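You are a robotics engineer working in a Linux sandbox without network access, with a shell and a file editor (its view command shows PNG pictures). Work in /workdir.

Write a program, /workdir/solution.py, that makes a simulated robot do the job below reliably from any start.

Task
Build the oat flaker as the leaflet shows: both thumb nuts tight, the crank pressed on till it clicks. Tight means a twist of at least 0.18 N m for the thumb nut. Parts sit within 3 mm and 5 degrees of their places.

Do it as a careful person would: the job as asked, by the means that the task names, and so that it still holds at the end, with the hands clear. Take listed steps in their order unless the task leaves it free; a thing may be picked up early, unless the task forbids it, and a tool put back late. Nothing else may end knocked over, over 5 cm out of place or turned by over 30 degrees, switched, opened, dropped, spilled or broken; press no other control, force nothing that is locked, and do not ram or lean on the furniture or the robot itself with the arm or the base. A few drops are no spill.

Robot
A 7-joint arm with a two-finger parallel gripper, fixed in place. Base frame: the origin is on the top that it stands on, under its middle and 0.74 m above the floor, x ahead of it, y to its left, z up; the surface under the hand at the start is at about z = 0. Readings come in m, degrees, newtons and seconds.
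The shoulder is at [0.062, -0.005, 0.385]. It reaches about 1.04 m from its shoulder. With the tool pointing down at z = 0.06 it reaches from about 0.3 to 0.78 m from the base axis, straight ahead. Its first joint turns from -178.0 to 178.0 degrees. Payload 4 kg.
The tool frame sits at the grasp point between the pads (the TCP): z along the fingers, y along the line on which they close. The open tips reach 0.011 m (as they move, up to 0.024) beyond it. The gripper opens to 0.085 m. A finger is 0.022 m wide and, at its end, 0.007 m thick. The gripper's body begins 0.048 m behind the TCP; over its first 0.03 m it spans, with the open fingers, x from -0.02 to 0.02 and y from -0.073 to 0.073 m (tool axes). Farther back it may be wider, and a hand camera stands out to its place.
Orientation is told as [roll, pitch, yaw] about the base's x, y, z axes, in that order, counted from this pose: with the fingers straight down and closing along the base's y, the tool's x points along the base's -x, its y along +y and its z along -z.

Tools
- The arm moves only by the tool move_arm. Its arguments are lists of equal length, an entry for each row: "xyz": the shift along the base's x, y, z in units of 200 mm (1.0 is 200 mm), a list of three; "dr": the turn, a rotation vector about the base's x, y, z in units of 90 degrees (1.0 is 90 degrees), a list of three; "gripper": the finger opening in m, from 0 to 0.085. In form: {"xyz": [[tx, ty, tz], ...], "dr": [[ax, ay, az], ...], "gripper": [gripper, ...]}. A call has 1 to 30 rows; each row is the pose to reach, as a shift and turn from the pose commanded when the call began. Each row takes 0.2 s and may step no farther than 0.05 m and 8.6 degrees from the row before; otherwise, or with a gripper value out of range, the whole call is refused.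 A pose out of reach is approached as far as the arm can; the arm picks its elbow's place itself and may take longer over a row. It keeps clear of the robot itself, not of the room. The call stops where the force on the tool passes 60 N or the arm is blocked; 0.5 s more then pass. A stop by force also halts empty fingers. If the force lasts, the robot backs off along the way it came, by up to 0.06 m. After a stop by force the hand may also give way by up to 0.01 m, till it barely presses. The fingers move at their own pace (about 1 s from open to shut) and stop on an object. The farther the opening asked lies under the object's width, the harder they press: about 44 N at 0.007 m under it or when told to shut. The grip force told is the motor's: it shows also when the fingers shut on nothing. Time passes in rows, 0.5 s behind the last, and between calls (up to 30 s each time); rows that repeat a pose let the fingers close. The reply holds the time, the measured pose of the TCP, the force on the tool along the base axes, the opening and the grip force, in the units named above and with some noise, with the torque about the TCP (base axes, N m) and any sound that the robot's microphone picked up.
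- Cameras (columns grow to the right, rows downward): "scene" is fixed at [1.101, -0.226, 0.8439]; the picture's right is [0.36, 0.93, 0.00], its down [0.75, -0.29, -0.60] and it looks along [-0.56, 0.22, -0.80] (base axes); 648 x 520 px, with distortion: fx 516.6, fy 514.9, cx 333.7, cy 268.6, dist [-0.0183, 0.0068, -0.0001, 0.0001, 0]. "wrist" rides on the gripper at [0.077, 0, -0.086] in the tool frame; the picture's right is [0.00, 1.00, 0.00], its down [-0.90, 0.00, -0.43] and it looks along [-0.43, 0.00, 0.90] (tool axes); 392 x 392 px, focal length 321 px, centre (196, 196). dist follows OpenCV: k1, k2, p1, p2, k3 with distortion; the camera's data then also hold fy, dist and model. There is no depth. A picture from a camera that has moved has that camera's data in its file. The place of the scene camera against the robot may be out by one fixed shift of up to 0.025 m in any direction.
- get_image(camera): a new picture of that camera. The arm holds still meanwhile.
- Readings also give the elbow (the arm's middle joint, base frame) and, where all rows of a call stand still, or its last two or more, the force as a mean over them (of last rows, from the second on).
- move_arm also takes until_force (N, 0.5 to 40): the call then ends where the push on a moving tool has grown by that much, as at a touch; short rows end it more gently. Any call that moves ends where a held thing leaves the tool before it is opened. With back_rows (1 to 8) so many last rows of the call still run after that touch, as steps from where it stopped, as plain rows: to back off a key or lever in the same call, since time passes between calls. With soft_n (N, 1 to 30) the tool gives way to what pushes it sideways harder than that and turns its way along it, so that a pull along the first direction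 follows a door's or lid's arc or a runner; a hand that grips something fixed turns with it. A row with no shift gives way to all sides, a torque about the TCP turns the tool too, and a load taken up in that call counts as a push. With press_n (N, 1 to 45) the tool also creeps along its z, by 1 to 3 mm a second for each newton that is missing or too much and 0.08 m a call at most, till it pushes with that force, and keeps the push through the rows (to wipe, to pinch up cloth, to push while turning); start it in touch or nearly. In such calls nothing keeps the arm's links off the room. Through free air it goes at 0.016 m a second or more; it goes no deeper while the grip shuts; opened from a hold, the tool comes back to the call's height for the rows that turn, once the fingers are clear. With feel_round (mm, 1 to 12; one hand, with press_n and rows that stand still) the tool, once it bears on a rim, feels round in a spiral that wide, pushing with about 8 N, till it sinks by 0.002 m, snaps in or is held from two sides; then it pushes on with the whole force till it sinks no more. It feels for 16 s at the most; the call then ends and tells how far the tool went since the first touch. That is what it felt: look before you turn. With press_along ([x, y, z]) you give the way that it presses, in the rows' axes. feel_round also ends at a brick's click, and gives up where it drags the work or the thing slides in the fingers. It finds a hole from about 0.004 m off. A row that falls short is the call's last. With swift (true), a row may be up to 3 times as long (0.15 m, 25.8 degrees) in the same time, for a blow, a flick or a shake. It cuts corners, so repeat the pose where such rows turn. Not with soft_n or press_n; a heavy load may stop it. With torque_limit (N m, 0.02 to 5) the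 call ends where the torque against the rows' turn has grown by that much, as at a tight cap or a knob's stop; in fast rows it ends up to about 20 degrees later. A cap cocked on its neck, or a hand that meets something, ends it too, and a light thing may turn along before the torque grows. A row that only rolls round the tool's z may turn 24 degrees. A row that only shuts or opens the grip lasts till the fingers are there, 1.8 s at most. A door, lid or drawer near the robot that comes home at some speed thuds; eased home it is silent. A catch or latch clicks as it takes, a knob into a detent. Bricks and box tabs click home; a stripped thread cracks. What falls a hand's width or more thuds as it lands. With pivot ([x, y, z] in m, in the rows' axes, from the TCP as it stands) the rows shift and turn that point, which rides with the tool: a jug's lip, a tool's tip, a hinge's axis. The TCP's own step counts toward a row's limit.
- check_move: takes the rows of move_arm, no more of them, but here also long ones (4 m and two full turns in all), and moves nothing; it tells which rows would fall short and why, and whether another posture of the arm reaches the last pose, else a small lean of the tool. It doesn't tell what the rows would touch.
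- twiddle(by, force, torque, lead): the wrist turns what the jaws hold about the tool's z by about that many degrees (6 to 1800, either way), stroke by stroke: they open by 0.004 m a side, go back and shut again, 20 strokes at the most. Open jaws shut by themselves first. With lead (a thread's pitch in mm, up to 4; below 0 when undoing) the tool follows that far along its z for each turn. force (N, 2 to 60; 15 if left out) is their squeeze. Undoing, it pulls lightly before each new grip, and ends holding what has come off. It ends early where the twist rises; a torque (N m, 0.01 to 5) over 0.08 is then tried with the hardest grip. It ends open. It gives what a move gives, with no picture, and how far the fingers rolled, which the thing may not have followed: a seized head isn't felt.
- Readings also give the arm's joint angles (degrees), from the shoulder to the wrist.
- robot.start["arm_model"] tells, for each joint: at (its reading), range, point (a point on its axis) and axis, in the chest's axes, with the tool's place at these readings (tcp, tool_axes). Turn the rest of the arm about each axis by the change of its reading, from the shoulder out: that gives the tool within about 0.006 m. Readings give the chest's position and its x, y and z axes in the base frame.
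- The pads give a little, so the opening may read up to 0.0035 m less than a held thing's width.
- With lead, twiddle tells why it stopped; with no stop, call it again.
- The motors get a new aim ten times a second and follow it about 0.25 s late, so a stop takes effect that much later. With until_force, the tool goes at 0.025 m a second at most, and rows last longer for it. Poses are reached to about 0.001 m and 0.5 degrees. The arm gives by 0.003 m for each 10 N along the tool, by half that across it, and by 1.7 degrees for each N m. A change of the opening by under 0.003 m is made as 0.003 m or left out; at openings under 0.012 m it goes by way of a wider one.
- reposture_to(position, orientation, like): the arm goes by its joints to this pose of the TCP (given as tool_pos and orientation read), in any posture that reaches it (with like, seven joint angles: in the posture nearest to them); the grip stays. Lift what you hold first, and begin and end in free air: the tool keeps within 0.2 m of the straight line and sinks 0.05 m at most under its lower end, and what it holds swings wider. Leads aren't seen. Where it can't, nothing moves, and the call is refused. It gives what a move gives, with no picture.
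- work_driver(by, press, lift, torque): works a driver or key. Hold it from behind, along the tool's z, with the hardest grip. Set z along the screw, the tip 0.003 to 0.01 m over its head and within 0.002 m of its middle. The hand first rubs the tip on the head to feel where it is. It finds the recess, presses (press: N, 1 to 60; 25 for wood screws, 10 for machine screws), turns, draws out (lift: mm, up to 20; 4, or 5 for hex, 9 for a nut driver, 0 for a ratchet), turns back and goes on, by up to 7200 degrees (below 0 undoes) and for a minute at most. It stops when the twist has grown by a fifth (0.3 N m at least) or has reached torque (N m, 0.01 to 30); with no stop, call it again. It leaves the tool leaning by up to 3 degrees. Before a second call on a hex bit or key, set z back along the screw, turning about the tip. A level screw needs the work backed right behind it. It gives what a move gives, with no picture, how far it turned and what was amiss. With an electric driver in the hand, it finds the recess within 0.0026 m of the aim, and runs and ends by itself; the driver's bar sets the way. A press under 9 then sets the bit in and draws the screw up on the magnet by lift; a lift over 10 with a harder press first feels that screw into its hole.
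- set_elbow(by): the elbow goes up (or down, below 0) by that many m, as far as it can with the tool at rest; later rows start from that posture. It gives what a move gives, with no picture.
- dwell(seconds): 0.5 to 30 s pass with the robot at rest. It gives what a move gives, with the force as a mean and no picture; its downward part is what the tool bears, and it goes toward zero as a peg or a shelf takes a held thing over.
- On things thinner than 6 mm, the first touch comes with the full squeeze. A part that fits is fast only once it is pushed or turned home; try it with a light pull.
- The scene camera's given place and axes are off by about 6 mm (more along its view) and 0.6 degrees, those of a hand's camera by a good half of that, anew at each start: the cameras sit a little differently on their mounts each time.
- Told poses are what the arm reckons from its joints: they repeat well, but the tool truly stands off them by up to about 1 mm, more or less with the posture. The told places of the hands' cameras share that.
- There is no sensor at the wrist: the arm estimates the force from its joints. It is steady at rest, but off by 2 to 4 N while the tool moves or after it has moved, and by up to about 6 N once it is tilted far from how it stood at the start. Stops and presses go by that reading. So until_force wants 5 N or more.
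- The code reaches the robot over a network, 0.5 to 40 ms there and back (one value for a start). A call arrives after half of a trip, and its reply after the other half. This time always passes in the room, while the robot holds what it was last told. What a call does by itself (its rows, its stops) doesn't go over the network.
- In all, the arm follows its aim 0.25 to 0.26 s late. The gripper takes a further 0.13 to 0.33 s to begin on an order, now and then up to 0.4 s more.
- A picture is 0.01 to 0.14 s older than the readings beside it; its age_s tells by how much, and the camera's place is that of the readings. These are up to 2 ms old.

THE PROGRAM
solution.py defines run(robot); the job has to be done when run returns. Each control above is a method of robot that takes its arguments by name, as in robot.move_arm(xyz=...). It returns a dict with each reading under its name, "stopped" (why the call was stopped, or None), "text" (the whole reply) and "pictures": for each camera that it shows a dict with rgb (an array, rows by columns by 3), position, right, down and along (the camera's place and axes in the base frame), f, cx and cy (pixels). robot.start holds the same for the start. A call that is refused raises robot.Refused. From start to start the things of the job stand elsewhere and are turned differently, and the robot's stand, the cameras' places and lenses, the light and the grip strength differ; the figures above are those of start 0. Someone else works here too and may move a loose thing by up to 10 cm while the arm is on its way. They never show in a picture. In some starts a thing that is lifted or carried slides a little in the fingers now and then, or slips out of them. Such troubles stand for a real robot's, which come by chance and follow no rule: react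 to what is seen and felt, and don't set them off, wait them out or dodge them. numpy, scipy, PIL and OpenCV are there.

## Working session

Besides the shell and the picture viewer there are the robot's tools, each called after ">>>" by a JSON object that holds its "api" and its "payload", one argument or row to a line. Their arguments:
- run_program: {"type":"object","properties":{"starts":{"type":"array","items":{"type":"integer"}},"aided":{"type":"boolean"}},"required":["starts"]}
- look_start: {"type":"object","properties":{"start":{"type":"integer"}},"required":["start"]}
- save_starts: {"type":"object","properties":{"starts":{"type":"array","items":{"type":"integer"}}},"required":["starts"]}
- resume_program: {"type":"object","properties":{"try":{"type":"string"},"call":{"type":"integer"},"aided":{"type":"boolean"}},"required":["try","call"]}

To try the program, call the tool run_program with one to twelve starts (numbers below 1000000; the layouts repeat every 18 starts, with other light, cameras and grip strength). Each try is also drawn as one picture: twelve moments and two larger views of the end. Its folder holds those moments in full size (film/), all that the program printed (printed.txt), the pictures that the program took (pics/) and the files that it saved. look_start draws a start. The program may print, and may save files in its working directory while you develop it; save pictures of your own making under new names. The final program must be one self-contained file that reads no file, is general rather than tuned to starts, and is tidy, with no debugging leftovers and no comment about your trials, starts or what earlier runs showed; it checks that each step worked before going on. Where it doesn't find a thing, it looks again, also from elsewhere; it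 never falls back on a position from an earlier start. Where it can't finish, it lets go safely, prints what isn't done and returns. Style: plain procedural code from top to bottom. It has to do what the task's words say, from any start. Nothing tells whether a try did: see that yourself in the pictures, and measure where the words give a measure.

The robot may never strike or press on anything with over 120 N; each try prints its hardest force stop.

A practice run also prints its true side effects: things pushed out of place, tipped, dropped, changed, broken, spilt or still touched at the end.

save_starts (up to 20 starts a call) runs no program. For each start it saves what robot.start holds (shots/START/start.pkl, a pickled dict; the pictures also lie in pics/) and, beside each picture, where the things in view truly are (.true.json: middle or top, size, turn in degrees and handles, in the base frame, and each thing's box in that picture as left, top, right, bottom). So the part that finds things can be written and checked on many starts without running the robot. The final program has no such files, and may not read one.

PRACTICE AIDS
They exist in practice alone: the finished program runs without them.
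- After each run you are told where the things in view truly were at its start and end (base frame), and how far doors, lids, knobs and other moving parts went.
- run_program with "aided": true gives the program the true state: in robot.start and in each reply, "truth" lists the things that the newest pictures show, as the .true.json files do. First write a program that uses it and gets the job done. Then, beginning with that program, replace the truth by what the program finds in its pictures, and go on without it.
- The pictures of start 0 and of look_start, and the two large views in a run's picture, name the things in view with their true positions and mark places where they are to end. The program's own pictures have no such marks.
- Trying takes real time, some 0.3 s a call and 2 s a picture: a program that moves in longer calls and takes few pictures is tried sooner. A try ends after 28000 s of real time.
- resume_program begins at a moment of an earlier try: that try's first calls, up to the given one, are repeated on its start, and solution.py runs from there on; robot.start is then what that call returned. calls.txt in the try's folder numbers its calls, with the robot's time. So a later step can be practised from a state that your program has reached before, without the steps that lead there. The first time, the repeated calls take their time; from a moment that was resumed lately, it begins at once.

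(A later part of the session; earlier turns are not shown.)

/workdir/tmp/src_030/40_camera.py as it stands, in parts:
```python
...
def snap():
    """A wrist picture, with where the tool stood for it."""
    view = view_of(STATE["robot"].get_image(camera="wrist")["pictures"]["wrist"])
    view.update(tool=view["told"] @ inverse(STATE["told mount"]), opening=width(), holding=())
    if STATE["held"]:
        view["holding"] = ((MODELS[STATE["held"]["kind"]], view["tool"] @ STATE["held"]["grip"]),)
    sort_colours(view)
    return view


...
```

View /workdir/tmp/v.png

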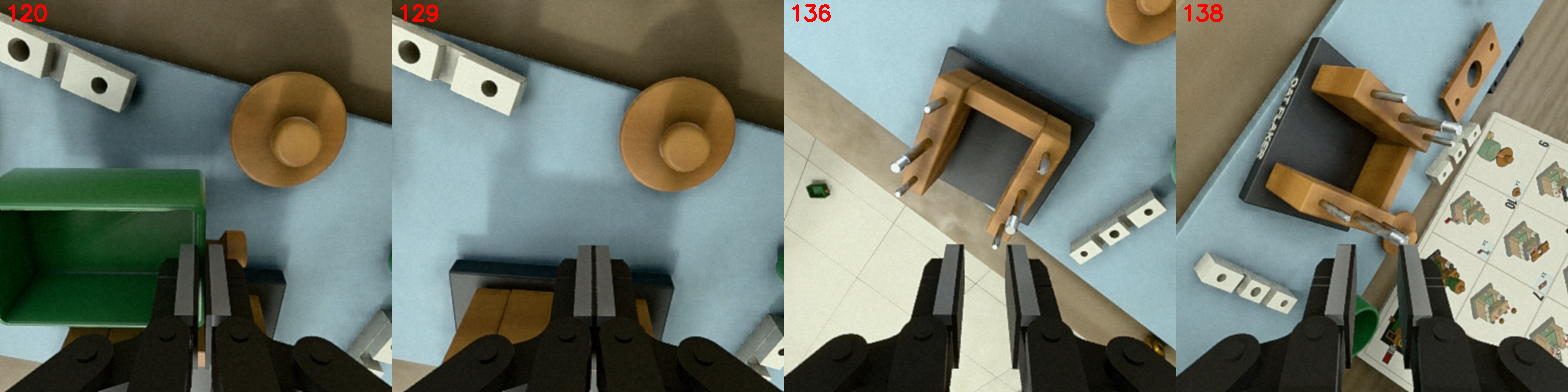

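>>> {"api": "run_program", "payload": {
  "starts": [121,118],
  "aided": true
}}

```text
start 121: the program ran to its end; ended at 1508 s after 652 calls; force stops 0; side effects: none; picture: runs/031_start121/film.png
truly, at the start (base frame, m): flaker frame middle [0.569, 0.002, 0.076], turned 146.0 degrees; flake scoop middle [0.826, -0.291, 0.032], turned 135.0 degrees; bearing bar middle [0.526, -0.188, 0.025], turned -144.0 degrees; keeper bar middle [0.629, -0.317, 0.006], turned -134.0 degrees; bearing bar middle [0.464, 0.096, 0.025], turned -50.0 degrees; keeper bar middle [0.274, 0.083, 0.02], turned -85.0 degrees; drive roller middle [0.343, 0.185, 0.029], turned 45.0 degrees; idle roller middle [0.741, -0.213, 0.029], turned 45.0 degrees; bridge plate middle [0.622, -0.205, 0.026], turned 135.0 degrees; hopper middle [0.398, 0.022, 0.047], turned -53.0 degrees; hopper lid middle [0.44, -0.092, 0.03], turned -32.0 degrees; thumb nut middle [0.82, -0.14, 0.01], turned 20.0 degrees; thumb nut middle [0.417, 0.271, 0.013], turned 133.0 degrees; crank handle middle [0.232, 0.192, 0.024], turned -135.0 degrees; flaker board middle [0.53, -0.035, 0.011], turned 135.0 degrees
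truly, at the end (base frame, m): flaker frame middle [0.569, 0.002, 0.076], turned 145.0 degrees; flake scoop middle [0.579, 0.013, 0.048], turned 145.0 degrees; bearing bar middle [0.604, -0.022, 0.095], turned -35.0 degrees; keeper bar middle [0.604, -0.023, 0.112], turned -35.0 degrees; bearing bar middle [0.534, 0.026, 0.095], turned -35.0 degrees; keeper bar middle [0.535, 0.026, 0.112], turned 145.0 degrees; drive roller middle [0.567, 0.022, 0.101], turned 55.0 degrees; idle roller middle [0.561, -0.012, 0.101], turned 55.0 degrees; bridge plate middle [0.57, 0.002, 0.122], turned 145.0 degrees; hopper middle [0.57, 0.0, 0.151], turned -54.0 degrees; hopper lid middle [0.57, 0.0, 0.193], turned -18.0 degrees; thumb nut middle [0.535, 0.026, 0.133], turned 6.0 degrees; thumb nut middle [0.604, -0.022, 0.133], turned 78.0 degrees; crank handle middle [0.502, 0.064, 0.076], turned -124.0 degrees; flaker board middle [0.53, -0.035, 0.011], turned 135.0 degrees
The scoop has slipped out of the fingers.
The oat flaker is built.

start 118: the program ran to its end; ended at 1522 s after 691 calls; force stops 0; side effects: none; picture: runs/031_start118/film.png
truly, at the start (base frame, m): flaker frame middle [0.538, -0.084, 0.076], turned 134.0 degrees; flake scoop middle [0.811, -0.363, 0.032], turned 134.0 degrees; bearing bar middle [0.444, -0.179, 0.025], turned 121.0 degrees; keeper bar middle [0.682, -0.191, 0.02], turned 134.0 degrees; bearing bar middle [0.375, 0.21, 0.025], turned 80.0 degrees; keeper bar middle [0.332, -0.01, 0.02], turned -35.0 degrees; drive roller middle [0.337, 0.122, 0.029], turned 44.0 degrees; idle roller middle [0.727, -0.284, 0.029], turned 44.0 degrees; bridge plate middle [0.609, -0.273, 0.026], turned 134.0 degrees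; hopper middle [0.401, -0.132, 0.047], turned -144.0 degrees; hopper lid middle [0.271, 0.053, 0.03], turned 167.0 degrees; thumb nut middle [0.597, -0.012, 0.021], turned -70.0 degrees; thumb nut middle [0.552, 0.062, 0.013], turned 137.0 degrees; crank handle middle [0.226, 0.131, 0.024], turned -136.0 degrees; flaker board middle [0.52, -0.102, 0.011], turned 134.0 degrees; flaker leaflet middle [0.348, -0.319, 0.133], turned 136.0 degrees
truly, at the end (base frame, m): flaker frame middle [0.538, -0.084, 0.076], turned 134.0 degrees; flake scoop middle [0.549, -0.076, 0.048], turned 134.0 degrees; bearing bar middle [0.509, -0.055, 0.095], turned 134.0 degrees; keeper bar middle [0.509, -0.054, 0.112], turned 134.0 degrees; bearing bar middle [0.567, -0.115, 0.095], turned 134.0 degrees; keeper bar middle [0.567, -0.114, 0.112], turned -46.0 degrees; drive roller middle [0.54, -0.064, 0.101], turned 44.0 degrees; bridge plate middle [0.538, -0.084, 0.122], turned 134.0 degrees; hopper middle [0.538, -0.085, 0.151], turned -147.0 degrees; hopper lid middle [0.539, -0.086, 0.193], turned 135.0 degrees; thumb nut middle [0.567, -0.115, 0.133], turned -121.0 degrees; thumb nut middle [0.509, -0.054, 0.133], turned 24.0 degrees; crank handle middle [0.487, -0.008, 0.076], turned 43.0 degrees; flaker board middle [0.52, -0.102, 0.011], turned 134.0 degrees
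The bearing has slipped out of the fingers.
The nut has slipped out of the fingers.
The oat flaker is built.
```

```bash
cd /workdir && cp tmp/final_030.py solution.py; sed -n 1,75p runs/031_start121/log.txt | cut -c1-200; ls runs/030_start118/film; awk '$2>1330 && $4!="move_arm"' runs/030_start118/calls.txt | awk '{printf "%s:%d:%s ", $1,$2,substr($4,1,1)}' | head -c 5000
```

```text
49s #28 stock None mount turn[0.4 0.1 -0.4] shift[1.5 -1.8 7.1] missing []
49s #28 INSTALL scoop
78s #32    recognise scoop q=0.97 ('[826.6 -291.3 31.8]', 'up [-0.0 -0.0 10.0]')
78s #32    way round margin 0.23 views 2 turned 0 up [-0.0 -0.0 10.0]
78s #32   locate scoop True turn[-1.0 -1.3 0.0] shift[0.2 0.3 -0.7] ERR[0.6 -0.3 -0.2] tilt 0/0
78s #32   plan scoop cost 10.0 x2 w2 G[14.0 41.6 43.5] dir[-2.6 0.0 -9.7] tilts 15,15 open 16 2s
94s #38    feel left 0.4 F [1.7 1.3 2.0]
97s #41    grip q=0.82 turn[0.0 0.0 -0.0] shift[-1.6 -0.1 -0.0] ERR[1.0 1.3 0.3] tilt 1/0
97s #41   take scoop True w 0.0029 F 26.0
104s #44    grip q=0.79 turn[-0.0 -0.0 -0.0] shift[-0.2 -0.1 0.0] ERR[-0.5 1.3 -0.5] tilt 0/0
108s #47    feel left 1.0 F [-1.1 0.0 0.9]
111s #49   let_go None
111s #49   set_down True
118s #53    recognise scoop q=0.94 ('[524.9 -100.1 32.0]', 'up [-0.0 -0.0 10.0]')
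118s #53    way round margin 0.23 views 2 turned 0 up [-0.0 -0.0 10.0]
118s #53   locate scoop True turn[0.1 -0.1 -0.1] shift[1.4 -0.6 -0.2] ERR[-0.1 -0.1 -0.1] tilt 0/0
118s #53   plan scoop cost 4.6 x1 w2 G[0.0 -41.6 54.2] dir[0.0 0.0 -10.0] tilts 0,0 open 16 0s
128s #58    feel left 0.1 F [0.3 0.4 0.5]
131s #61    grip q=0.94 turn[0.0 -0.1 -0.0] shift[-0.4 -0.3 0.0] ERR[-1.4 1.2 -0.5] tilt 0/0
131s #61   take scoop True w 0.0029 F 25.6
141s #65    grip q=0.88 turn[0.1 -0.1 -0.1] shift[0.3 -0.3 0.0] ERR[0.5 1.8 -0.8] tilt 0/1
141s #65    frame True turn[0.0 0.0 0.1] shift[-0.5 2.5 -0.0] ERR[0.8 2.8 0.2] tilt 0/0
145s #67    feel left 0.5 F [-1.2 2.0 2.1]
145s #68    grip q=0.84 turn[0.1 -0.1 -0.1] shift[0.1 -0.2 0.0] ERR[-0.0 1.6 -0.3] tilt 0/1
145s #68    frame True turn[-0.0 -0.0 -0.3] shift[0.5 -0.0 -0.0] ERR[0.4 2.8 0.2] tilt 0/0
148s #71    feel left 1.0 F [-1.2 0.1 1.7]
152s #72    feel left 2.7 F [3.1 3.9 -1.6]
152s #72   bring_to_seat False
156s #73    feel left 3.2 F [1.8 0.6 -1.9]
166s #77    grip q=0.88 turn[2.5 -1.0 -0.4] shift[-1.1 -1.6 3.3] ERR[-0.9 1.2 -0.6] tilt 2/4
170s #80    feel left 0.3 F [0.9 1.4 2.5]
172s #82   let_go None
172s #82   set_down True
172s #82   put_aside None
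178s #86    frame True turn[0.0 0.0 0.2] shift[0.5 -2.6 0.0] ERR[-0.2 0.2 0.1] tilt 0/0
178s #86   locate_frame None
183s #90    recognise scoop q=0.94 ('[525.2 -100.1 31.3]', 'up [0.0 -0.1 10.0]')
183s #90    way round margin 0.29 views 2 turned 0 up [0.1 -0.0 10.0]
183s #90   locate scoop True turn[-0.4 -0.0 -0.5] shift[1.8 -1.0 0.9] ERR[0.1 -1.3 -0.0] tilt 0/0
183s #90   plan scoop cost 5.7 x1 w2 G[0.0 -41.6 54.2] dir[0.0 0.0 -10.0] tilts 0,0 open 16 1s
200s #96    feel left 0.6 F [1.5 1.2 1.2]
203s #99    grip q=0.86 turn[-0.0 -0.2 -0.0] shift[-1.3 -0.1 0.0] ERR[0.7 1.0 -0.6] tilt 0/0
203s #99   take scoop True w 0.0029 F 25.8
203s #100    move_arm stopped: stopped in row 4: the held thing left the tool; the commanded  F [-0.6, 1.6, 0.6] w 0.0 {'heard': 'thud'}
210s #100    travel failed
210s #100   bring_to_seat False
212s #102    grip q=0.34 turn[0.0 0.0 0.0] shift[0.0 0.0 0.0] ERR[1.6 12.5 -39.3] tilt 0/0
216s #105    feel left 0.9 F [-0.2 0.5 2.6]
218s #107   let_go None
218s #107   set_down True
218s #107   put_aside None
224s #111    frame True turn[0.0 0.0 0.0] shift[-0.9 1.0 -0.0] ERR[-0.0 0.9 1.1] tilt 0/0
224s #111   locate_frame None
244s #125   board turn[-0.0 0.0 -0.0] shift[-0.2 -1.3 -0.0]
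259s #133    recognise scoop q=0.95 ('[538.2 -108.1 31.9]', 'up [0.0 -0.0 10.0]')
259s #133    way round margin 0.26 views 2 turned 0 up [0.0 -0.0 10.0]
267s #137    recognise scoop q=0.94 ('[538.2 -108.0 31.9]', 'up [0.1 -0.0 10.0]')
267s #137    way round margin 0.28 views 2 turned 0 up [0.1 -0.0 10.0]
267s #137   locate scoop True turn[-0.2 0.2 -0.7] shift[15.8 -6.4 0.4] ERR[0.2 -1.1 -0.0] tilt 0/0
267s #137   plan scoop cost 6.2 x1 w2 G[3.4 -41.6 55.9] dir[2.6 0.0 -9.7] tilts 15,15 open 16 1s
282s #142    feel left 0.2 F [-0.1 1.5 1.9]
285s #145    grip q=0.88 turn[0.0 -0.8 -0.1] shift[-2.1 -0.3 2.8] ERR[-2.4 0.5 2.9] tilt 1/0
285s #145   take scoop True w 0.0029 F 26.1
297s #149    grip q=0.90 turn[3.6 -0.9 -0.8] shift[0.5 -2.5 4.4] ERR[-1.0 1.7 1.8] tilt 4/4
297s #149    frame True turn[0.0 0.0 0.1] shift[0.4 1.8 -0.0] ERR[0.3 2.9 0.1] tilt 0/0
301s #152    feel left 1.2 F [-0.3 -0.8 0.9]
301s #153    grip q=0.89 turn[0.0 0.0 -0.0] shift[0.6 -0.2 0.0] ERR[-0.0 1.5 2.7] tilt 1/0
301s #153    frame True turn[-0.0 -0.0 -0.8] shift[0.4 -0.3 0.0] ERR[-0.0 2.6 0.4] tilt 0/0
304s #156    feel left 1.3 F [-0.4 -0.4 1.6]
304s #157    move_arm stopped: stopped in row 19: the force on the tool changed by as much as F [0.5, 2.2, -0.9] w 0.0032 {}
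309s #157    feel left 2.1 F [0.5 2.2 -0.9]
310s #158    feel left 1.1 F [-1.4 3.3 0.3]
310s #158   bring_to_seat True
312s #160   let_go None
320s #164    frame True turn[0.0 0.0 0.7] shift[-0.7 -2.0 0.0] ERR[-0.7 0.4 0.4] tilt 0/0
00_0s.png
01_85s.png
02_172s.png
03_272s.png
04_421s.png
05_653s.png
06_1047s.png
07_1332s.png
08_1641s.png
09_2023s.png
10_2646s.png
11_3122s.png
588:1333:g 595:1340:g 597:1342:g 598:1348:r 599:1348:g 601:1351:g 603:1371:r 604:1371:g 611:1380:g 612:1384:r 614:1385:g 617:1388:g 629:1408:r 636:1419:g 637:1423:r 638:1423:g 640:1426:g 642:1429:g 644:1432:g 646:1436:g 648:1439:g 650:1442:g 651:1445:r 652:1445:g 654:1448:g 655:1451:r 656:1451:g 658:1477:r 659:1477:g 666:1486:g 668:1489:r 669:1491:r 670:1491:g 672:1493:g 674:1498:g 675:1500:r 676:1500:g 677:1503:r 678:1503:g 680:1506:g 681:1510:r 682:1510:g 684:1513:g 685:1517:r 686:1517:g 688:1520:g 690:1522:g 691:1527:r 692:1527:g 693:1530:r 694:1530:g 695:1533:r 696:1533:g 698:1536:g 700:1539:g 702:1564:r 704:1565:g 710:1573:g 711:1578:r 712:1582:r 713:1582:g 717:1586:g 729:1603:r 736:1614:g 737:1618:r 738:1618:g 740:1621:g 742:1624:g 744:1627:g 745:1633:r 747:1634:g 749:1637:g 751:1641:g 752:1643:r 753:1643:g 755:1657:r 756:1661:r 763:1673:g 765:1675:g 767:1690:r 769:1691:g 776:1700:g 778:1705:r 780:1706:g 784:1709:g 789:1717:g 801:1735:r 802:1740:r 809:1751:g 810:1755:r 811:1755:g 812:1759:r 814:1760:g 815:1763:r 817:1764:g 819:1768:g 821:1771:g 828:1791:g 829:1794:r 830:1794:g 832:1796:g 833:1799:r 834:1799:g 836:1820:r 837:1820:g 844:1829:g 845:1835:r 846:1840:r 847:1845:r 849:1846:g 853:1852:g 857:1861:g 868:1879:r 869:1884:r 877:1897:g 878:1901:r 879:1901:g 880:1905:r 882:1906:g 883:1909:r 885:1910:g 887:1912:g 888:1916:r 890:1917:g 892:1929:r 894:1930:g 901:1939:g 903:1946:r 905:1947:g 909:1950:g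 914:1957:g 926:1976:r 927:1982:r 934:1993:g 935:1997:r 936:1997:g 937:2002:r 939:2003:g 940:2006:r 942:2006:g 944:2010:g 946:2013:g 953:2034:g 955:2036:g 958:2059:g 964:2067:g 966:2069:g 970:2072:g 981:2089:r 988:2101:g 989:2105:r 990:2105:g 991:2109:r 993:2110:g 994:2113:r 996:2114:g 999:2119:g 1000:2123:r 1001:2123:g 1003:2147:r 1005:2148:g 1011:2155:g 1013:2157:g 1020:2165:g 1021:2168:r 1022:2168:g 1024:2182:g 1030:2191:g 1031:2197:r 1032:2201:r 1034:2202:g 1037:2204:g 1042:2227:g 1060:2252:g 1061:2256:r 1062:2256:g 1063:2263:r 1064:2263:g 1065:2266:r 1066:2266:g 1067:2269:r 1068:2269:g 1070:2272:g 1071:2275:r 1072:2275:g 1074:2278:g 1075:2282:r 1076:2282:g 1078:2285:g 1080:2288:g 1081:2294:r 1082:2294:g 1084:2298:r 1085:2298:g 1087:2301:g 1089:2304:g 1091:2333:r 1092:2338:r 1093:2338:g 1100:2346:g 1102:2355:r 1103:2360:r 1105:2361:g 1109:2369:g 1114:2384:g 1125:2402:r 1126:2407:r 1134:2420:g 1135:2424:r 1136:2424:g 1137:2428:r 1139:2429:g 1140:2432:r 1141:2432:g 1143:2434:g 1144:2438:r 1146:2439:g 1148:2454:r 1150:2455:g 1156:2463:g 1158:2469:r 1160:2470:g 1164:2473:g 1169:2489:g 1180:2507:r 1181:2512:r 1188:2524:g 1189:2528:r 1190:2528:g 1191:2532:r 1193:2533:g 1194:2536:r 1195:2536:g 1197:2539:g 1199:2542:g 1202:2563:g 1209:2572:g 1210:2578:r 1212:2578:g 1216:2583:g 1227:2599:r 1234:2611:g 1235:2615:r 1236:2615:g 1237:2620:r 1239:2621:g 1240:2624:r 1241:2624:g 1244:2627:g 1245:2631:r 1246:2631:g 1247:2645:r 1248:2651:r 1255:2662:g 1257:2664:g 1259:2676:r 1260:2676:g 1267:2685:g 1269:2690:r 1270:2692:r 1271:2694:r 1274:2697:g 1280:2706:r 1281:2706:g 1282:2710:r 1283:2710:g 1285:2713:g 1287:2716:g 1288:2735:r 1289:2735:g 1299:2748:g 1301:2750:g 1302:2771:r 1303:2771:g 1310:2780:g 1311:2785:r 1313:2786:g 1317:2789:g 1322:2803:g 1333:2822:r 1334:2827:r 1341:2839:g 1342:2843:r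 1343:2843:g 1344:2847:r 1346:2848:g 1347:2851:r 1348:2851:g 1350:2855:g 1352:2858:g 1354:2882:r 1355:2882:g 1361:2890:g 1363:2897:r 1365:2898:g 1369:2903:g 1373:2916:g 1384:2933:r 1385:2938:r 1392:2949:g 1393:2953:r 1394:2953:g 1395:2958:r 1397:2959:g 1398:2961:r 1399:2962:g 1401:2965:g 1403:2968:g 1406:2984:g 1413:2993:g 1414:2998:r 1416:2999:g 1420:3003:g 1432:3020:r 1439:3032:g 1440:3036:r 1441:3036:g 1442:3040:r 1444:3041:g 1445:3044:r 1446:3044:g 1448:3047:g 1449:3050:r 1450:3050:g 1452:3069:r 1453:3074:r 1454:3074:g 1461:3083:g 1463:3092:r 1464:3097:r 1466:3098:g 1470:3101:g 1479:3111:g 1480:3115:r 1481:3115:g 
```

```bash
cd /workdir && cat > tile.py <<'E'
"""tile.py RUN call,call,.. [columns]: wrist pictures of a final-build run by call number"""
import sys,cv2,numpy as np,glob
run=sys.argv[1]; ns=sys.argv[2].split(','); C=int(sys.argv[3]) if len(sys.argv)>3 else 4
calls=[l.split()[0] for l in open(f'runs/{run}/calls.txt') if 'get_image' in l]
fs=sorted(glob.glob(f'runs/{run}/pics/*_wrist.png'),key=lambda p:int(p.split('/')[-1].split('_')[0]))[1:]
print(len(calls),len(fs))
ims=[]
for n in ns:
    im=cv2.imread(fs[calls.index(n)]); cv2.putText(im,n,(5,20),0,0.7,(0,0,255),2); ims.append(im)
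while len(ims)%C: ims.append(ims[0]*0)
cv2.imwrite('tmp/v.png',np.vstack([np.hstack(ims[i:i+C]) for i in range(0,len(ims),C)]))
E
sed -n 611,637p runs/030_start118/calls.txt | awk '{printf "%s:%s:%s ", $1,$2,substr($4,1,1)}'; echo;  sed -n 710,737p runs/030_start118/calls.txt | awk '{printf "%s:%s:%s ", $1,$2,substr($4,1,1)}'; echo; sed -n 1461,1487p runs/030_start118/calls.txt | awk '{printf "%s:%s:%s ", $1,$2,substr($4,1,1)}'; echo; grep -h 'take scoop True w 0.00' runs/02[5-9]*/log.txt | awk '{print $7,$9}' | sort | uniq -c | tr '\n' ';'; python tile.py 030_start118 611,614,617,636,713,717,784,789,1466,1470,1479,1481; grep -n 'INSTALL crank' -A45 runs/031_start118/log.txt | cut -c1-170
```

```text
611:1380.4:g 612:1384.9:r 613:1385.9:m 614:1385.9:g 615:1387.1:m 616:1388.2:m 617:1388.3:g 618:1389.5:m 619:1390.2:m 620:1392.4:m 621:1393.9:m 622:1395.7:m 623:1396.4:m 624:1398.0:m 625:1398.7:m 626:1399.8:m 627:1401.4:m 628:1402.7:m 629:1408.0:r 630:1410.8:m 631:1414.9:m 632:1416.0:m 633:1417.1:m 634:1418.2:m 635:1419.4:m 636:1419.4:g 637:1423.0:r 
710:1573.5:g 711:1578.3:r 712:1582.9:r 713:1582.9:g 714:1584.7:m 715:1585.4:m 716:1586.5:m 717:1586.6:g 718:1587.7:m 719:1588.5:m 720:1590.4:m 721:1591.7:m 722:1593.5:m 723:1594.3:m 724:1595.7:m 725:1596.4:m 726:1597.5:m 727:1599.2:m 728:1600.6:m 729:1603.6:r 730:1606.3:m 731:1610.4:m 732:1611.5:m 733:1612.7:m 734:1613.6:m 735:1614.8:m 736:1614.8:g 737:1618.4:r 
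1461:3083.0:g 1462:3086.4:m 1463:3092.1:r 1464:3097.2:r 1465:3098.1:m 1466:3098.2:g 1467:3099.4:m 1468:3100.1:m 1469:3101.3:m 1470:3101.3:g 1471:3102.6:m 1472:3103.3:m 1473:3105.4:m 1474:3107.3:m 1475:3108.1:m 1476:3109.2:m 1477:3110.7:m 1478:3111.9:m 1479:3111.9:g 1480:3115.5:r 1481:3115.5:g 1482:3119.7:m 1483:3121.8:m 
      1 0.0026 36.7;      1 0.0027 20.9;      1 0.0027 21.2;      1 0.0027 21.4;      1 0.0027 21.6;      2 0.0027 21.7;      1 0.0027 22.5;      1 0.0027 23.0;      1 0.0027 23.6;      1 0.0027 23.7;      1 0.0027 24.6;      1 0.0027 26.6;      1 0.0027 26.8;      1 0.0027 26.9;      1 0.0027 27.1;      1 0.0027 27.6;      1 0.0027 27.8;      1 0.0027 27.9;      1 0.0027 28.1;      1 0.0027 28.6;      1 0.0027 28.9;      1 0.0027 29.1;      1 0.0027 29.2;      1 0.0027 29.9;      1 0.0027 30.8;      1 0.0027 31.1;      1 0.0027 31.8;      1 0.0027 31.9;      1 0.0027 32.2;      1 0.0027 32.9;      1 0.0027 33.6;      1 0.0027 34.7;      2 0.0027 34.9;      1 0.0027 36.7;      1 0.0027 36.8;      2 0.0027 38.5;      1 0.0028 21.8;      1 0.0028 22.9;      1 0.0028 26.1;      1 0.0028 27.6;      1 0.0028 27.8;      2 0.0028 28.0;      1 0.0028 28.8;      1 0.0028 28.9;      1 0.0028 33.5;      1 0.0028 33.7;      1 0.0028 34.0;      1 0.0028 35.5;      1 0.0028 36.1;      1 0.0028 36.3;      1 0.0028 36.7;      1 0.0029 23.5;      1 0.0029 23.7;      1 0.0029 24.1;      2 0.0029 24.2;      1 0.0029 24.6;      1 0.0029 24.7;      2 0.0029 26.4;      1 0.0029 26.9;      1 0.0029 27.8;      1 0.0029 28.1;      1 0.0029 29.3;      1 0.0029 29.5;      1 0.0029 30.6;      1 0.0029 30.8;      2 0.0029 30.9;      1 0.0029 31.0;      2 0.0029 31.5;      1 0.0029 31.6;      1 0.0029 32.8;      1 0.0029 32.9;      1 0.0029 33.6;      1 0.0029 34.3;      1 0.0029 37.4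;      1 0.0029 38.1;      1 0.0029 38.4;      1 0.0029 38.6;      2 0.0029 38.7;      3 0.0029 38.8;      1 0.0029 38.9;375 375
397:1455s #653 INSTALL crank
398-1464s #657    recognise crank q=0.89 ('[226.6 130.8 24.1]', 'up [0.0 10.0 -0.0]')
399-1464s #657   locate crank True turn[-3.8 -0.8 0.1] shift[-0.5 0.9 0.3] ERR[0.6 -0.2 0.1] tilt 90/90
400-1464s #657   plan crank cost 13.7 x1 w20 G[9.8 19.3 -0.0] dir[-5.0 -8.7 0.0] tilts 30,30 open 34 11s
401-1488s #663    feel left 0.1 F [0.3 0.1 -1.7]
402-1488s #664    feel left 0.3 F [0.2 -0.4 -1.5]
403-1491s #667    grip q=0.61 turn[-0.0 -0.0 0.0] shift[-0.0 -0.1 -0.0] ERR[-0.5 0.1 -0.0] tilt 90/90
404-1491s #667   take crank True w 0.0201 F 28.8
405-1497s #670    grip q=0.76 turn[0.0 -0.0 0.0] shift[0.1 -0.1 -0.0] ERR[-0.9 0.6 0.5] tilt 90/90
406-1497s #670    frame True turn[-0.0 -0.0 0.2] shift[-1.7 -0.4 -0.0] ERR[-2.7 -0.1 0.8] tilt 0/0
407-1500s #673    feel left 0.7 F [0.3 -0.4 -1.0]
408-1500s #674    grip q=0.70 turn[0.0 -0.0 0.0] shift[0.1 -0.0 -0.0] ERR[-1.5 0.5 0.4] tilt 90/90
409-1500s #674    frame True turn[-0.0 0.0 0.0] shift[0.2 -0.3 0.0] ERR[-2.5 0.2 0.7] tilt 0/0
410-1502s #677    move_arm stopped: None F [-2.1, 1.8, -2.7] w 0.0201 {'heard': 'snap'}
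411-1504s #677    feel left 1.7 F [-2.1 1.8 -2.7]
412-1504s #677   bring_to_seat True
413-1504s #678    move_arm stopped: stopped in row 5: the force on the tool changed by as much as  F [-0.8, 0.0, -0.9] w 0.0201 {}
414-1506s #678    feel left 8.8 F [-0.8 0.0 -0.9]
415-1507s #679   press_on True
416-1509s #681   let_go None
417-1516s #685    frame True turn[-0.0 0.0 -0.0] shift[0.5 1.0 0.0] ERR[-1.5 1.7 -0.2] tilt 0/0
418-1516s #685   check_seat crank True turn[0.0 0.0 0.0] shift[2.0 0.0 0.0] seen turn[-1.9 -0.1 0.2] shift[2.3 -0.5 0.1] ERR[-0.5 -1.6 1.0] tilt 90/90
419-1516s #685 INSTALLED crank
420-1520s #686    feel left 0.9 F [-1.3 -2.2 -2.2]
421-1522s #687    travel failed
```

View /workdir/tmp/v.png

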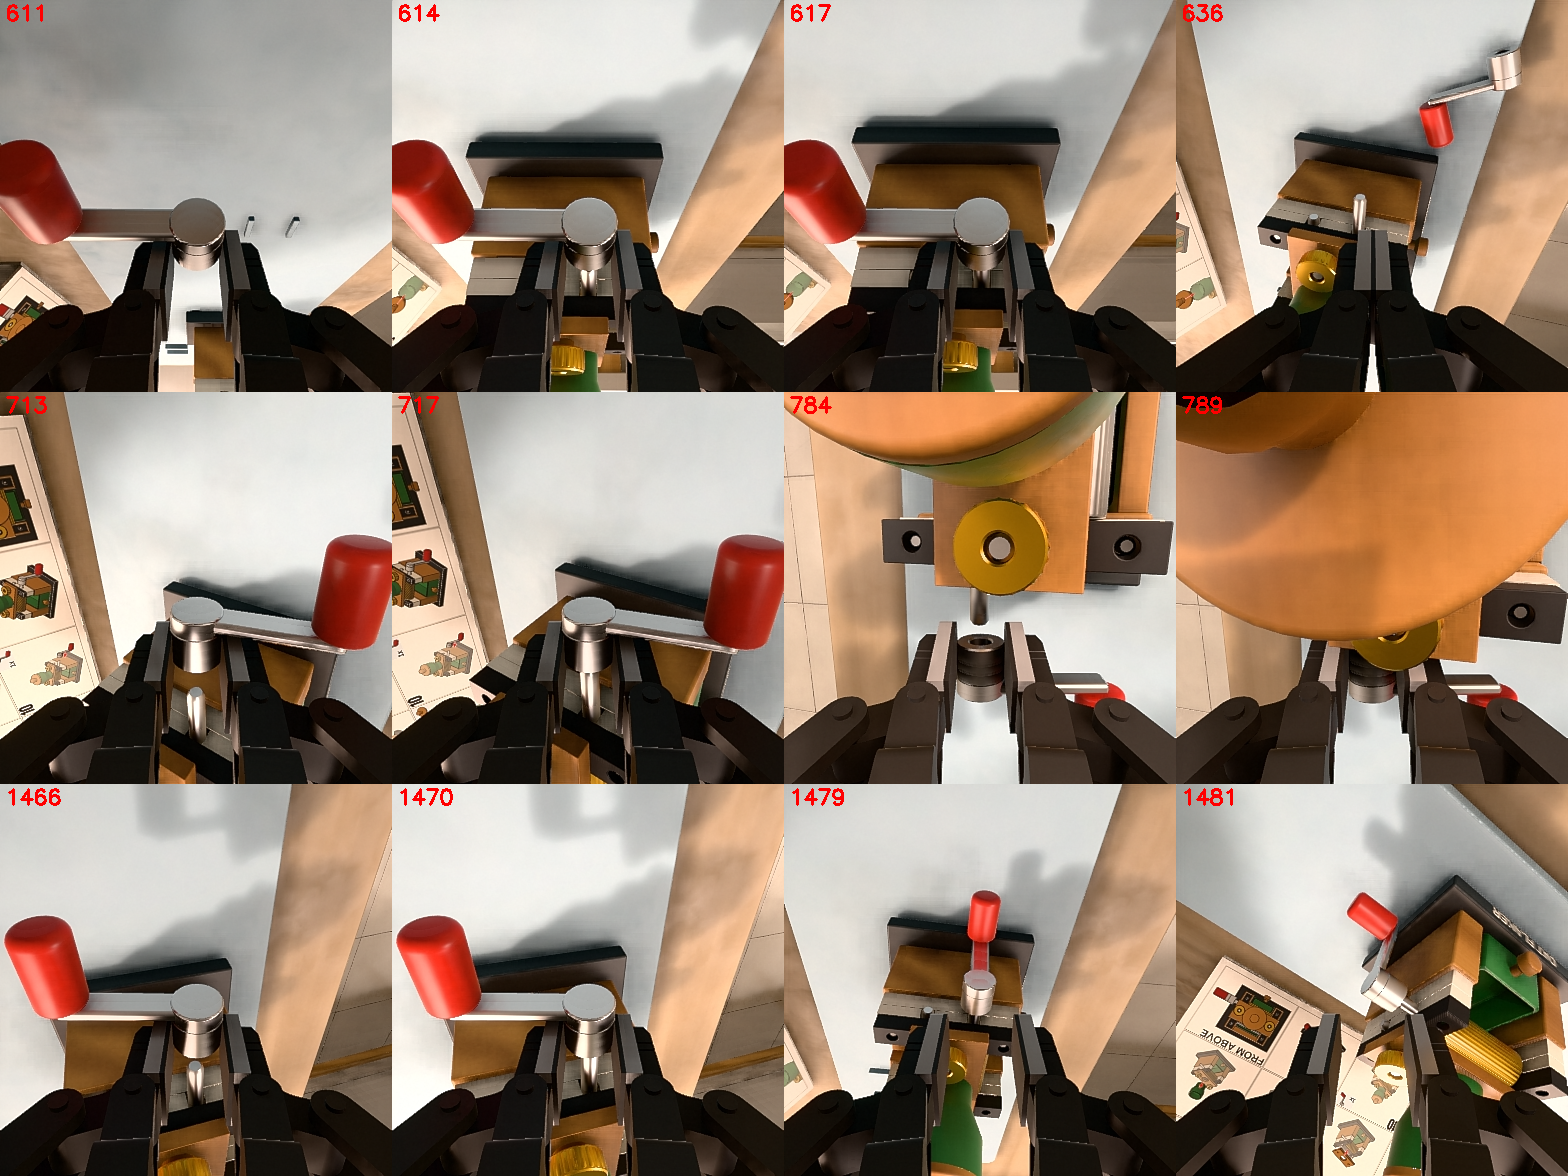

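```bash
cd /workdir; cat > tmp/probe.py <<'E'
import numpy as np
def run(robot):
    a=np.radians(134); x=np.array([np.cos(a),np.sin(a),0]); y=np.array([-x[1],x[0],0]); A=np.c_[x,y,[0,0,1]]
    o=np.array([0.538,-0.084,0.014])
    def show(tag,r): print(tag,'tcp',np.round(1e3*(np.array(r['tool_pos'])-o)@A,1),r['orientation'],'F',np.round(np.array(r['contact_force'])@A,1),str(r.get('stopped'))[:90],r.get('heard'),r['width'])
    def truth():
        r=robot.get_image(camera='wrist')
        print('    ',[(t['name'][:6],np.round(1e3*(np.array(t['centre'])-o)@A,1).tolist(),t.get('turn'),t.get('tilt')) for t in r['truth'] if t['name'] in ('crank handle','drive roller','flaker frame')])
    def push(far,n,f):
        r=robot.move_arm(xyz=[(-x*far*(k+1)/n/0.2).tolist() for k in range(n)],dr=[[0,0,0]]*n,gripper=[0]*n,until_force=f); show(f'push {f}',r); truth(); return r
    show('start',robot.start); truth()
    for f in (7,11,11,16):
        r=push(0.009,6,f)
        if r.get('heard'): break
E
cp tmp/probe.py solution.py
```

```text
(no output)
```

>>> {"api": "resume_program", "payload": {
  "try": "030_start118",
  "call": 620,
  "aided": true
}}

```text
start 118: the program ran to its end; ended at 1438 s after 9 calls; force stops 0; side effects: flaker lid on the floor; flaker keeper0 is still touched; flaker bearing1 is still touched; flaker crank is still touched; picture: runs/032_start118/film.png
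truly, at the start (base frame, m): flaker frame middle [0.538, -0.084, 0.076], turned 134.0 degrees; flake scoop middle [0.811, -0.363, 0.032], turned 134.0 degrees; bearing bar middle [0.444, -0.179, 0.025], turned 121.0 degrees; keeper bar middle [0.682, -0.191, 0.02], turned 134.0 degrees; bearing bar middle [0.375, 0.21, 0.025], turned 80.0 degrees; keeper bar middle [0.332, -0.01, 0.02], turned -35.0 degrees; drive roller middle [0.337, 0.122, 0.029], turned 44.0 degrees; idle roller middle [0.727, -0.284, 0.029], turned 44.0 degrees; bridge plate middle [0.609, -0.273, 0.026], turned 134.0 degrees; hopper middle [0.401, -0.132, 0.047], turned -144.0 degrees; hopper lid middle [0.271, 0.053, 0.03], turned 167.0 degrees; thumb nut middle [0.597, -0.012, 0.021], turned -70.0 degrees; thumb nut middle [0.552, 0.062, 0.013], turned 137.0 degrees; crank handle middle [0.226, 0.131, 0.024], turned -136.0 degrees; flaker board middle [0.52, -0.102, 0.011], turned 134.0 degrees; flaker leaflet middle [0.348, -0.319, 0.133], turned 136.0 degrees
truly, at the end (base frame, m): flaker frame middle [0.542, -0.088, 0.076], turned 134.0 degrees; flake scoop middle [0.552, -0.078, 0.048], turned 134.0 degrees; bearing bar middle [0.571, -0.118, 0.095], turned -46.0 degrees; keeper bar middle [0.513, -0.057, 0.112], turned 134.0 degrees; bearing bar middle [0.512, -0.058, 0.095], turned 134.0 degrees; keeper bar middle [0.571, -0.118, 0.112], turned 134.0 degrees; drive roller middle [0.545, -0.069, 0.101], turned 44.0 degrees; idle roller middle [0.53, -0.099, 0.101], turned 44.0 degrees; bridge plate middle [0.542, -0.088, 0.122], turned 134.0 degrees; hopper middle [0.542, -0.089, 0.151], turned -138.0 degrees; thumb nut middle [0.512, -0.057, 0.133], turned -148.0 degrees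; thumb nut middle [0.571, -0.118, 0.133], turned -19.0 degrees; crank handle middle [0.473, -0.03, 0.101], turned -136.0 degrees; flaker board middle [0.523, -0.105, 0.011], turned 134.0 degrees; flaker leaflet middle [0.348, -0.319, 0.133], turned 136.0 degrees
start tcp [ 71.1 -15.6 107.5] [-0.1, -29.7, -45.5] F [ 3.5  1.3 -2.6] None None 0.0201
     [('flaker', [0.0, 0.0, 62.0], None, 0), ('drive ', [10.9, -14.7, 87.0], None, 90), ('crank ', [88.9, 10.0, 88.0], None, 90)]
push 7 tcp [ 71.  -16.  107.4] [-0.1, -29.3, -45.4] F [ 1.2  1.1 -3. ] stopped in row 5: the force on the tool changed by as much as was asked; the commanded pos None 0.0201
     [('flaker', [0.0, 0.0, 62.0], None, 0), ('drive ', [10.2, -15.4, 87.0], None, 90), ('crank ', [88.9, 10.0, 88.0], None, 90)]
push 11 tcp [ 71.1 -15.9 107.5] [-0.1, -29.5, -45.5] F [ 1.1  0.6 -2.7] stopped in row 6: the force on the tool changed by as much as was asked; the commanded pos None 0.0201
     [('flaker', [0.0, 0.0, 62.0], None, 0), ('drive ', [10.2, -15.4, 87.0], None, 90), ('crank ', [89.7, 9.3, 88.0], None, 90)]
push 11 tcp [ 70.8 -15.9 107.2] [0.1, -29.3, -45.4] F [ 0.6  0.5 -3.5] stopped in row 6: the force on the tool changed by as much as was asked; the commanded pos None 0.0201
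     [('flaker', [0.0, 0.0, 62.0], None, 0), ('drive ', [10.2, -15.4, 87.0], None, 90), ('crank ', [88.9, 10.0, 88.0], None, 90)]
push 16 tcp [ 65.8 -16.2 107. ] [-0.1, -29.4, -45.3] F [ 8.5 -0.1 -3. ] None None 0.0201
     [('flaker', [-5.7, -0.1, 62.0], None, 0), ('drive ', [5.9, -15.5, 87.0], None, 90), ('crank ', [84.0, 9.2, 87.0], None, 90)]
```

```bash
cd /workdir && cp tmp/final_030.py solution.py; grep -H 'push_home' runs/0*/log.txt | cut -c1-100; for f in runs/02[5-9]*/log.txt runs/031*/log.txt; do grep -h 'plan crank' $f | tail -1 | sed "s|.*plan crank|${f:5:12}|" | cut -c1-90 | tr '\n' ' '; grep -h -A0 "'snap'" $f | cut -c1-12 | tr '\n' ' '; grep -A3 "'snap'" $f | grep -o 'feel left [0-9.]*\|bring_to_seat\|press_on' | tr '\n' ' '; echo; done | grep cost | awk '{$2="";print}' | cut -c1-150
```

```text
runs/023_start2/log.txt:1344s #533   push_home True
runs/029_start73/log.txt:1238s #517   push_home False
runs/029_start75/log.txt:1597s #687   push_home False
runs/029_start75/log.txt:1697s #737   push_home False
runs/029_start77/log.txt:1781s #711   push_home False
runs/029_start82/log.txt:1513s #654   push_home False
runs/029_start85/log.txt:1437s #619   push_home False
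runs/029_start85/log.txt:1650s #719   push_home False
025_start0/l  11.5 x1 w20 G[7.5 20.9 -0.0] dir[-2.6 -9.7 0.0] tilts 15,21 open 34 12s 1309s #504 feel left 0.5 bring_to_seat
025_start1/l  10.6 x1 w20 G[7.5 20.9 -0.0] dir[-2.6 -9.7 0.0] tilts 15,21 open 34 8s 1166s #460 feel left 7.7 press_on
025_start11/  11.0 x1 w20 G[7.5 20.9 -0.0] dir[-2.6 -9.7 0.0] tilts 15,21 open 34 8s 1326s #518 feel left 0.7 bring_to_seat
025_start13/  13.0 x1 w20 G[7.5 20.9 -0.0] dir[-2.6 -9.7 0.0] tilts 15,15 open 34 21s 1499s #593 feel left 7.6 press_on
025_start2/l  12.4 x1 w20 G[7.5 20.9 -0.0] dir[-2.6 -9.7 0.0] tilts 15,12 open 34 8s 1659s #664 feel left 4.6 press_on
025_start3/l  11.1 x1 w20 G[7.5 20.9 -0.0] dir[-2.6 -9.7 0.0] tilts 15,21 open 34 10s 1398s #541 feel left 1.3 bring_to_seat
025_start6/l  12.3 x1 w20 G[7.5 20.9 -0.0] dir[-2.6 -9.7 0.0] tilts 15,16 open 34 10s 1453s #623 feel left 4.6 press_on
025_start7/l  11.2 x1 w20 G[7.5 -20.9 0.0] dir[-2.6 9.7 0.0] tilts 4,21 open 34 8s 1459s #576 feel left 0.7 bring_to_seat
025_start8/l  14.2 x1 w20 G[7.5 20.9 -0.0] dir[-2.6 -9.7 0.0] tilts 15,47 open 34 15s 1426s #566 feel left 0.6 bring_to_seat
026_start41/  13.1 x1 w20 G[7.5 20.9 -0.0] dir[-2.6 -9.7 0.0] tilts 15,21 open 34 9s 1873s #794 feel left 7.4 press_on
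026_start46/  13.9 x1 w20 G[9.8 19.3 -0.0] dir[-5.0 -8.7 0.0] tilts 30,30 open 34 8s 1314s #545 feel left 7.9 press_on
026_start49/  11.7 x1 w20 G[7.5 20.9 -0.0] dir[-2.6 -9.7 0.0] tilts 15,21 open 34 9s 1308s #544 feel left 1.1 bring_to_seat
026_start53/  12.3 x1 w20 G[7.5 20.9 -0.0] dir[-2.6 -9.7 0.0] tilts 15,15 open 34 8s 1374s #599 bring_to_seat
027_start54/  11.5 x1 w20 G[7.5 20.9 -0.0] dir[-2.6 -9.7 0.0] tilts 15,21 open 34 10s 1499s #685 feel left 1.1 bring_to_seat
027_start56/  11.1 x1 w20 G[7.5 20.9 -0.0] dir[-2.6 -9.7 0.0] tilts 15,21 open 34 8s 1447s #609 feel left 1.2 bring_to_seat feel left 7.5
027_start57/  11.0 x1 w20 G[7.5 20.9 -0.0] dir[-2.6 -9.7 0.0] tilts 15,21 open 34 9s 1874s #790 feel left 1.0 bring_to_seat
027_start58/  11.2 x1 w20 G[7.5 20.9 -0.0] dir[-2.6 -9.7 0.0] tilts 15,21 open 34 16s 1574s #647 feel left 8.6 press_on
027_start59/  10.6 x1 w20 G[7.5 20.9 -0.0] dir[-2.6 -9.7 0.0] tilts 15,21 open 34 6s 1634s #653 feel left 4.7 press_on
027_start60/  12.3 x1 w20 G[7.5 20.9 -0.0] dir[-2.6 -9.7 0.0] tilts 15,15 open 34 8s 1346s #559 feel left 6.4 press_on
027_start63/  10.7 x1 w20 G[7.5 20.9 -0.0] dir[-2.6 -9.7 0.0] tilts 15,21 open 34 8s 1581s #715 feel left 2.2 bring_to_seat
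027_start65/  11.3 x1 w20 G[7.5 20.9 -0.0] dir[-2.6 -9.7 0.0] tilts 15,21 open 34 8s 1529s #620 feel left 2.0 bring_to_seat
027_start67/  13.4 x1 w20 G[9.8 19.3 -0.0] dir[-5.0 -8.7 0.0] tilts 30,30 open 34 14s 1385s #577 bring_to_seat
027_start68/  10.6 x1 w20 G[7.5 20.9 -0.0] dir[-2.6 -9.7 0.0] tilts 15,21 open 34 8s 1331s #548 feel left 7.7 press_on
027_start70/  12.8 x1 w20 G[9.8 19.3 -0.0] dir[-5.0 -8.7 0.0] tilts 30,33 open 34 13s 1651s #705 feel left 0.4 bring_to_seat
029_start72/  12.0 x1 w20 G[7.5 20.9 -0.0] dir[-2.6 -9.7 0.0] tilts 15,21 open 34 12s 1317s #550 feel left 8.3 press_on
029_start73/  11.0 x1 w20 G[8.4 -19.2 5.1] dir[-2.6 9.3 -2.5] tilts 26,21 open 34 16s 1315s #552 bring_to_seat
029_start75/  12.3 x1 w20 G[7.5 20.9 -0.0] dir[-2.6 -9.7 0.0] tilts 15,21 open 34 4s 1750s #772 bring_to_seat
029_start77/  12.6 x1 w20 G[5.6 -20.7 0.0] dir[-1.2 9.9 0.0] tilts 7,31 open 34 18s 1855s #746 feel left 7.6 press_on
029_start79/  11.0 x1 w20 G[7.5 20.9 -0.0] dir[-2.6 -9.7 0.0] tilts 15,21 open 34 7s 1308s #533 bring_to_seat
029_start80/  14.7 x1 w20 G[7.5 20.9 -0.0] dir[-2.6 -9.7 0.0] tilts 15,47 open 34 20s 1685s #701 bring_to_seat
029_start82/  11.2 x1 w20 G[7.5 -20.9 0.0] dir[-2.6 9.7 0.0] tilts 15,21 open 34 8s 1569s #686 feel left 8.2 press_on
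029_start84/  11.1 x1 w20 G[7.5 20.9 -0.0] dir[-2.6 -9.7 0.0] tilts 15,21 open 34 9s 1626s #682 feel left 1.5 bring_to_seat
029_start85/  12.9 x1 w20 G[7.5 -20.9 0.0] dir[-2.6 9.7 0.0] tilts 21,21 open 34 22s 1732s #755 bring_to_seat
029_start87/  10.5 x1 w20 G[7.5 20.9 -0.0] dir[-2.6 -9.7 0.0] tilts 15,21 open 34 6s 1756s #777 bring_to_seat
029_start88/  10.8 x1 w20 G[7.5 20.9 -0.0] dir[-2.6 -9.7 0.0] tilts 15,21 open 34 12s 1592s #696 feel left 8.0 press_on
029_start89/  11.5 x1 w20 G[7.5 20.2 5.4] dir[-2.6 -9.3 -2.5] tilts 19,21 open 34 11s 1710s #712 feel left 1.8 bring_to_seat
031_start118  13.7 x1 w20 G[9.8 19.3 -0.0] dir[-5.0 -8.7 0.0] tilts 30,30 open 34 11s 1502s #677 feel left 1.7 bring_to_seat
031_start121  11.8 x1 w20 G[7.5 20.9 -0.0] dir[-2.6 -9.7 0.0] tilts 15,21 open 34 10s 1486s #641 feel left 1.8 bring_to_seat
```

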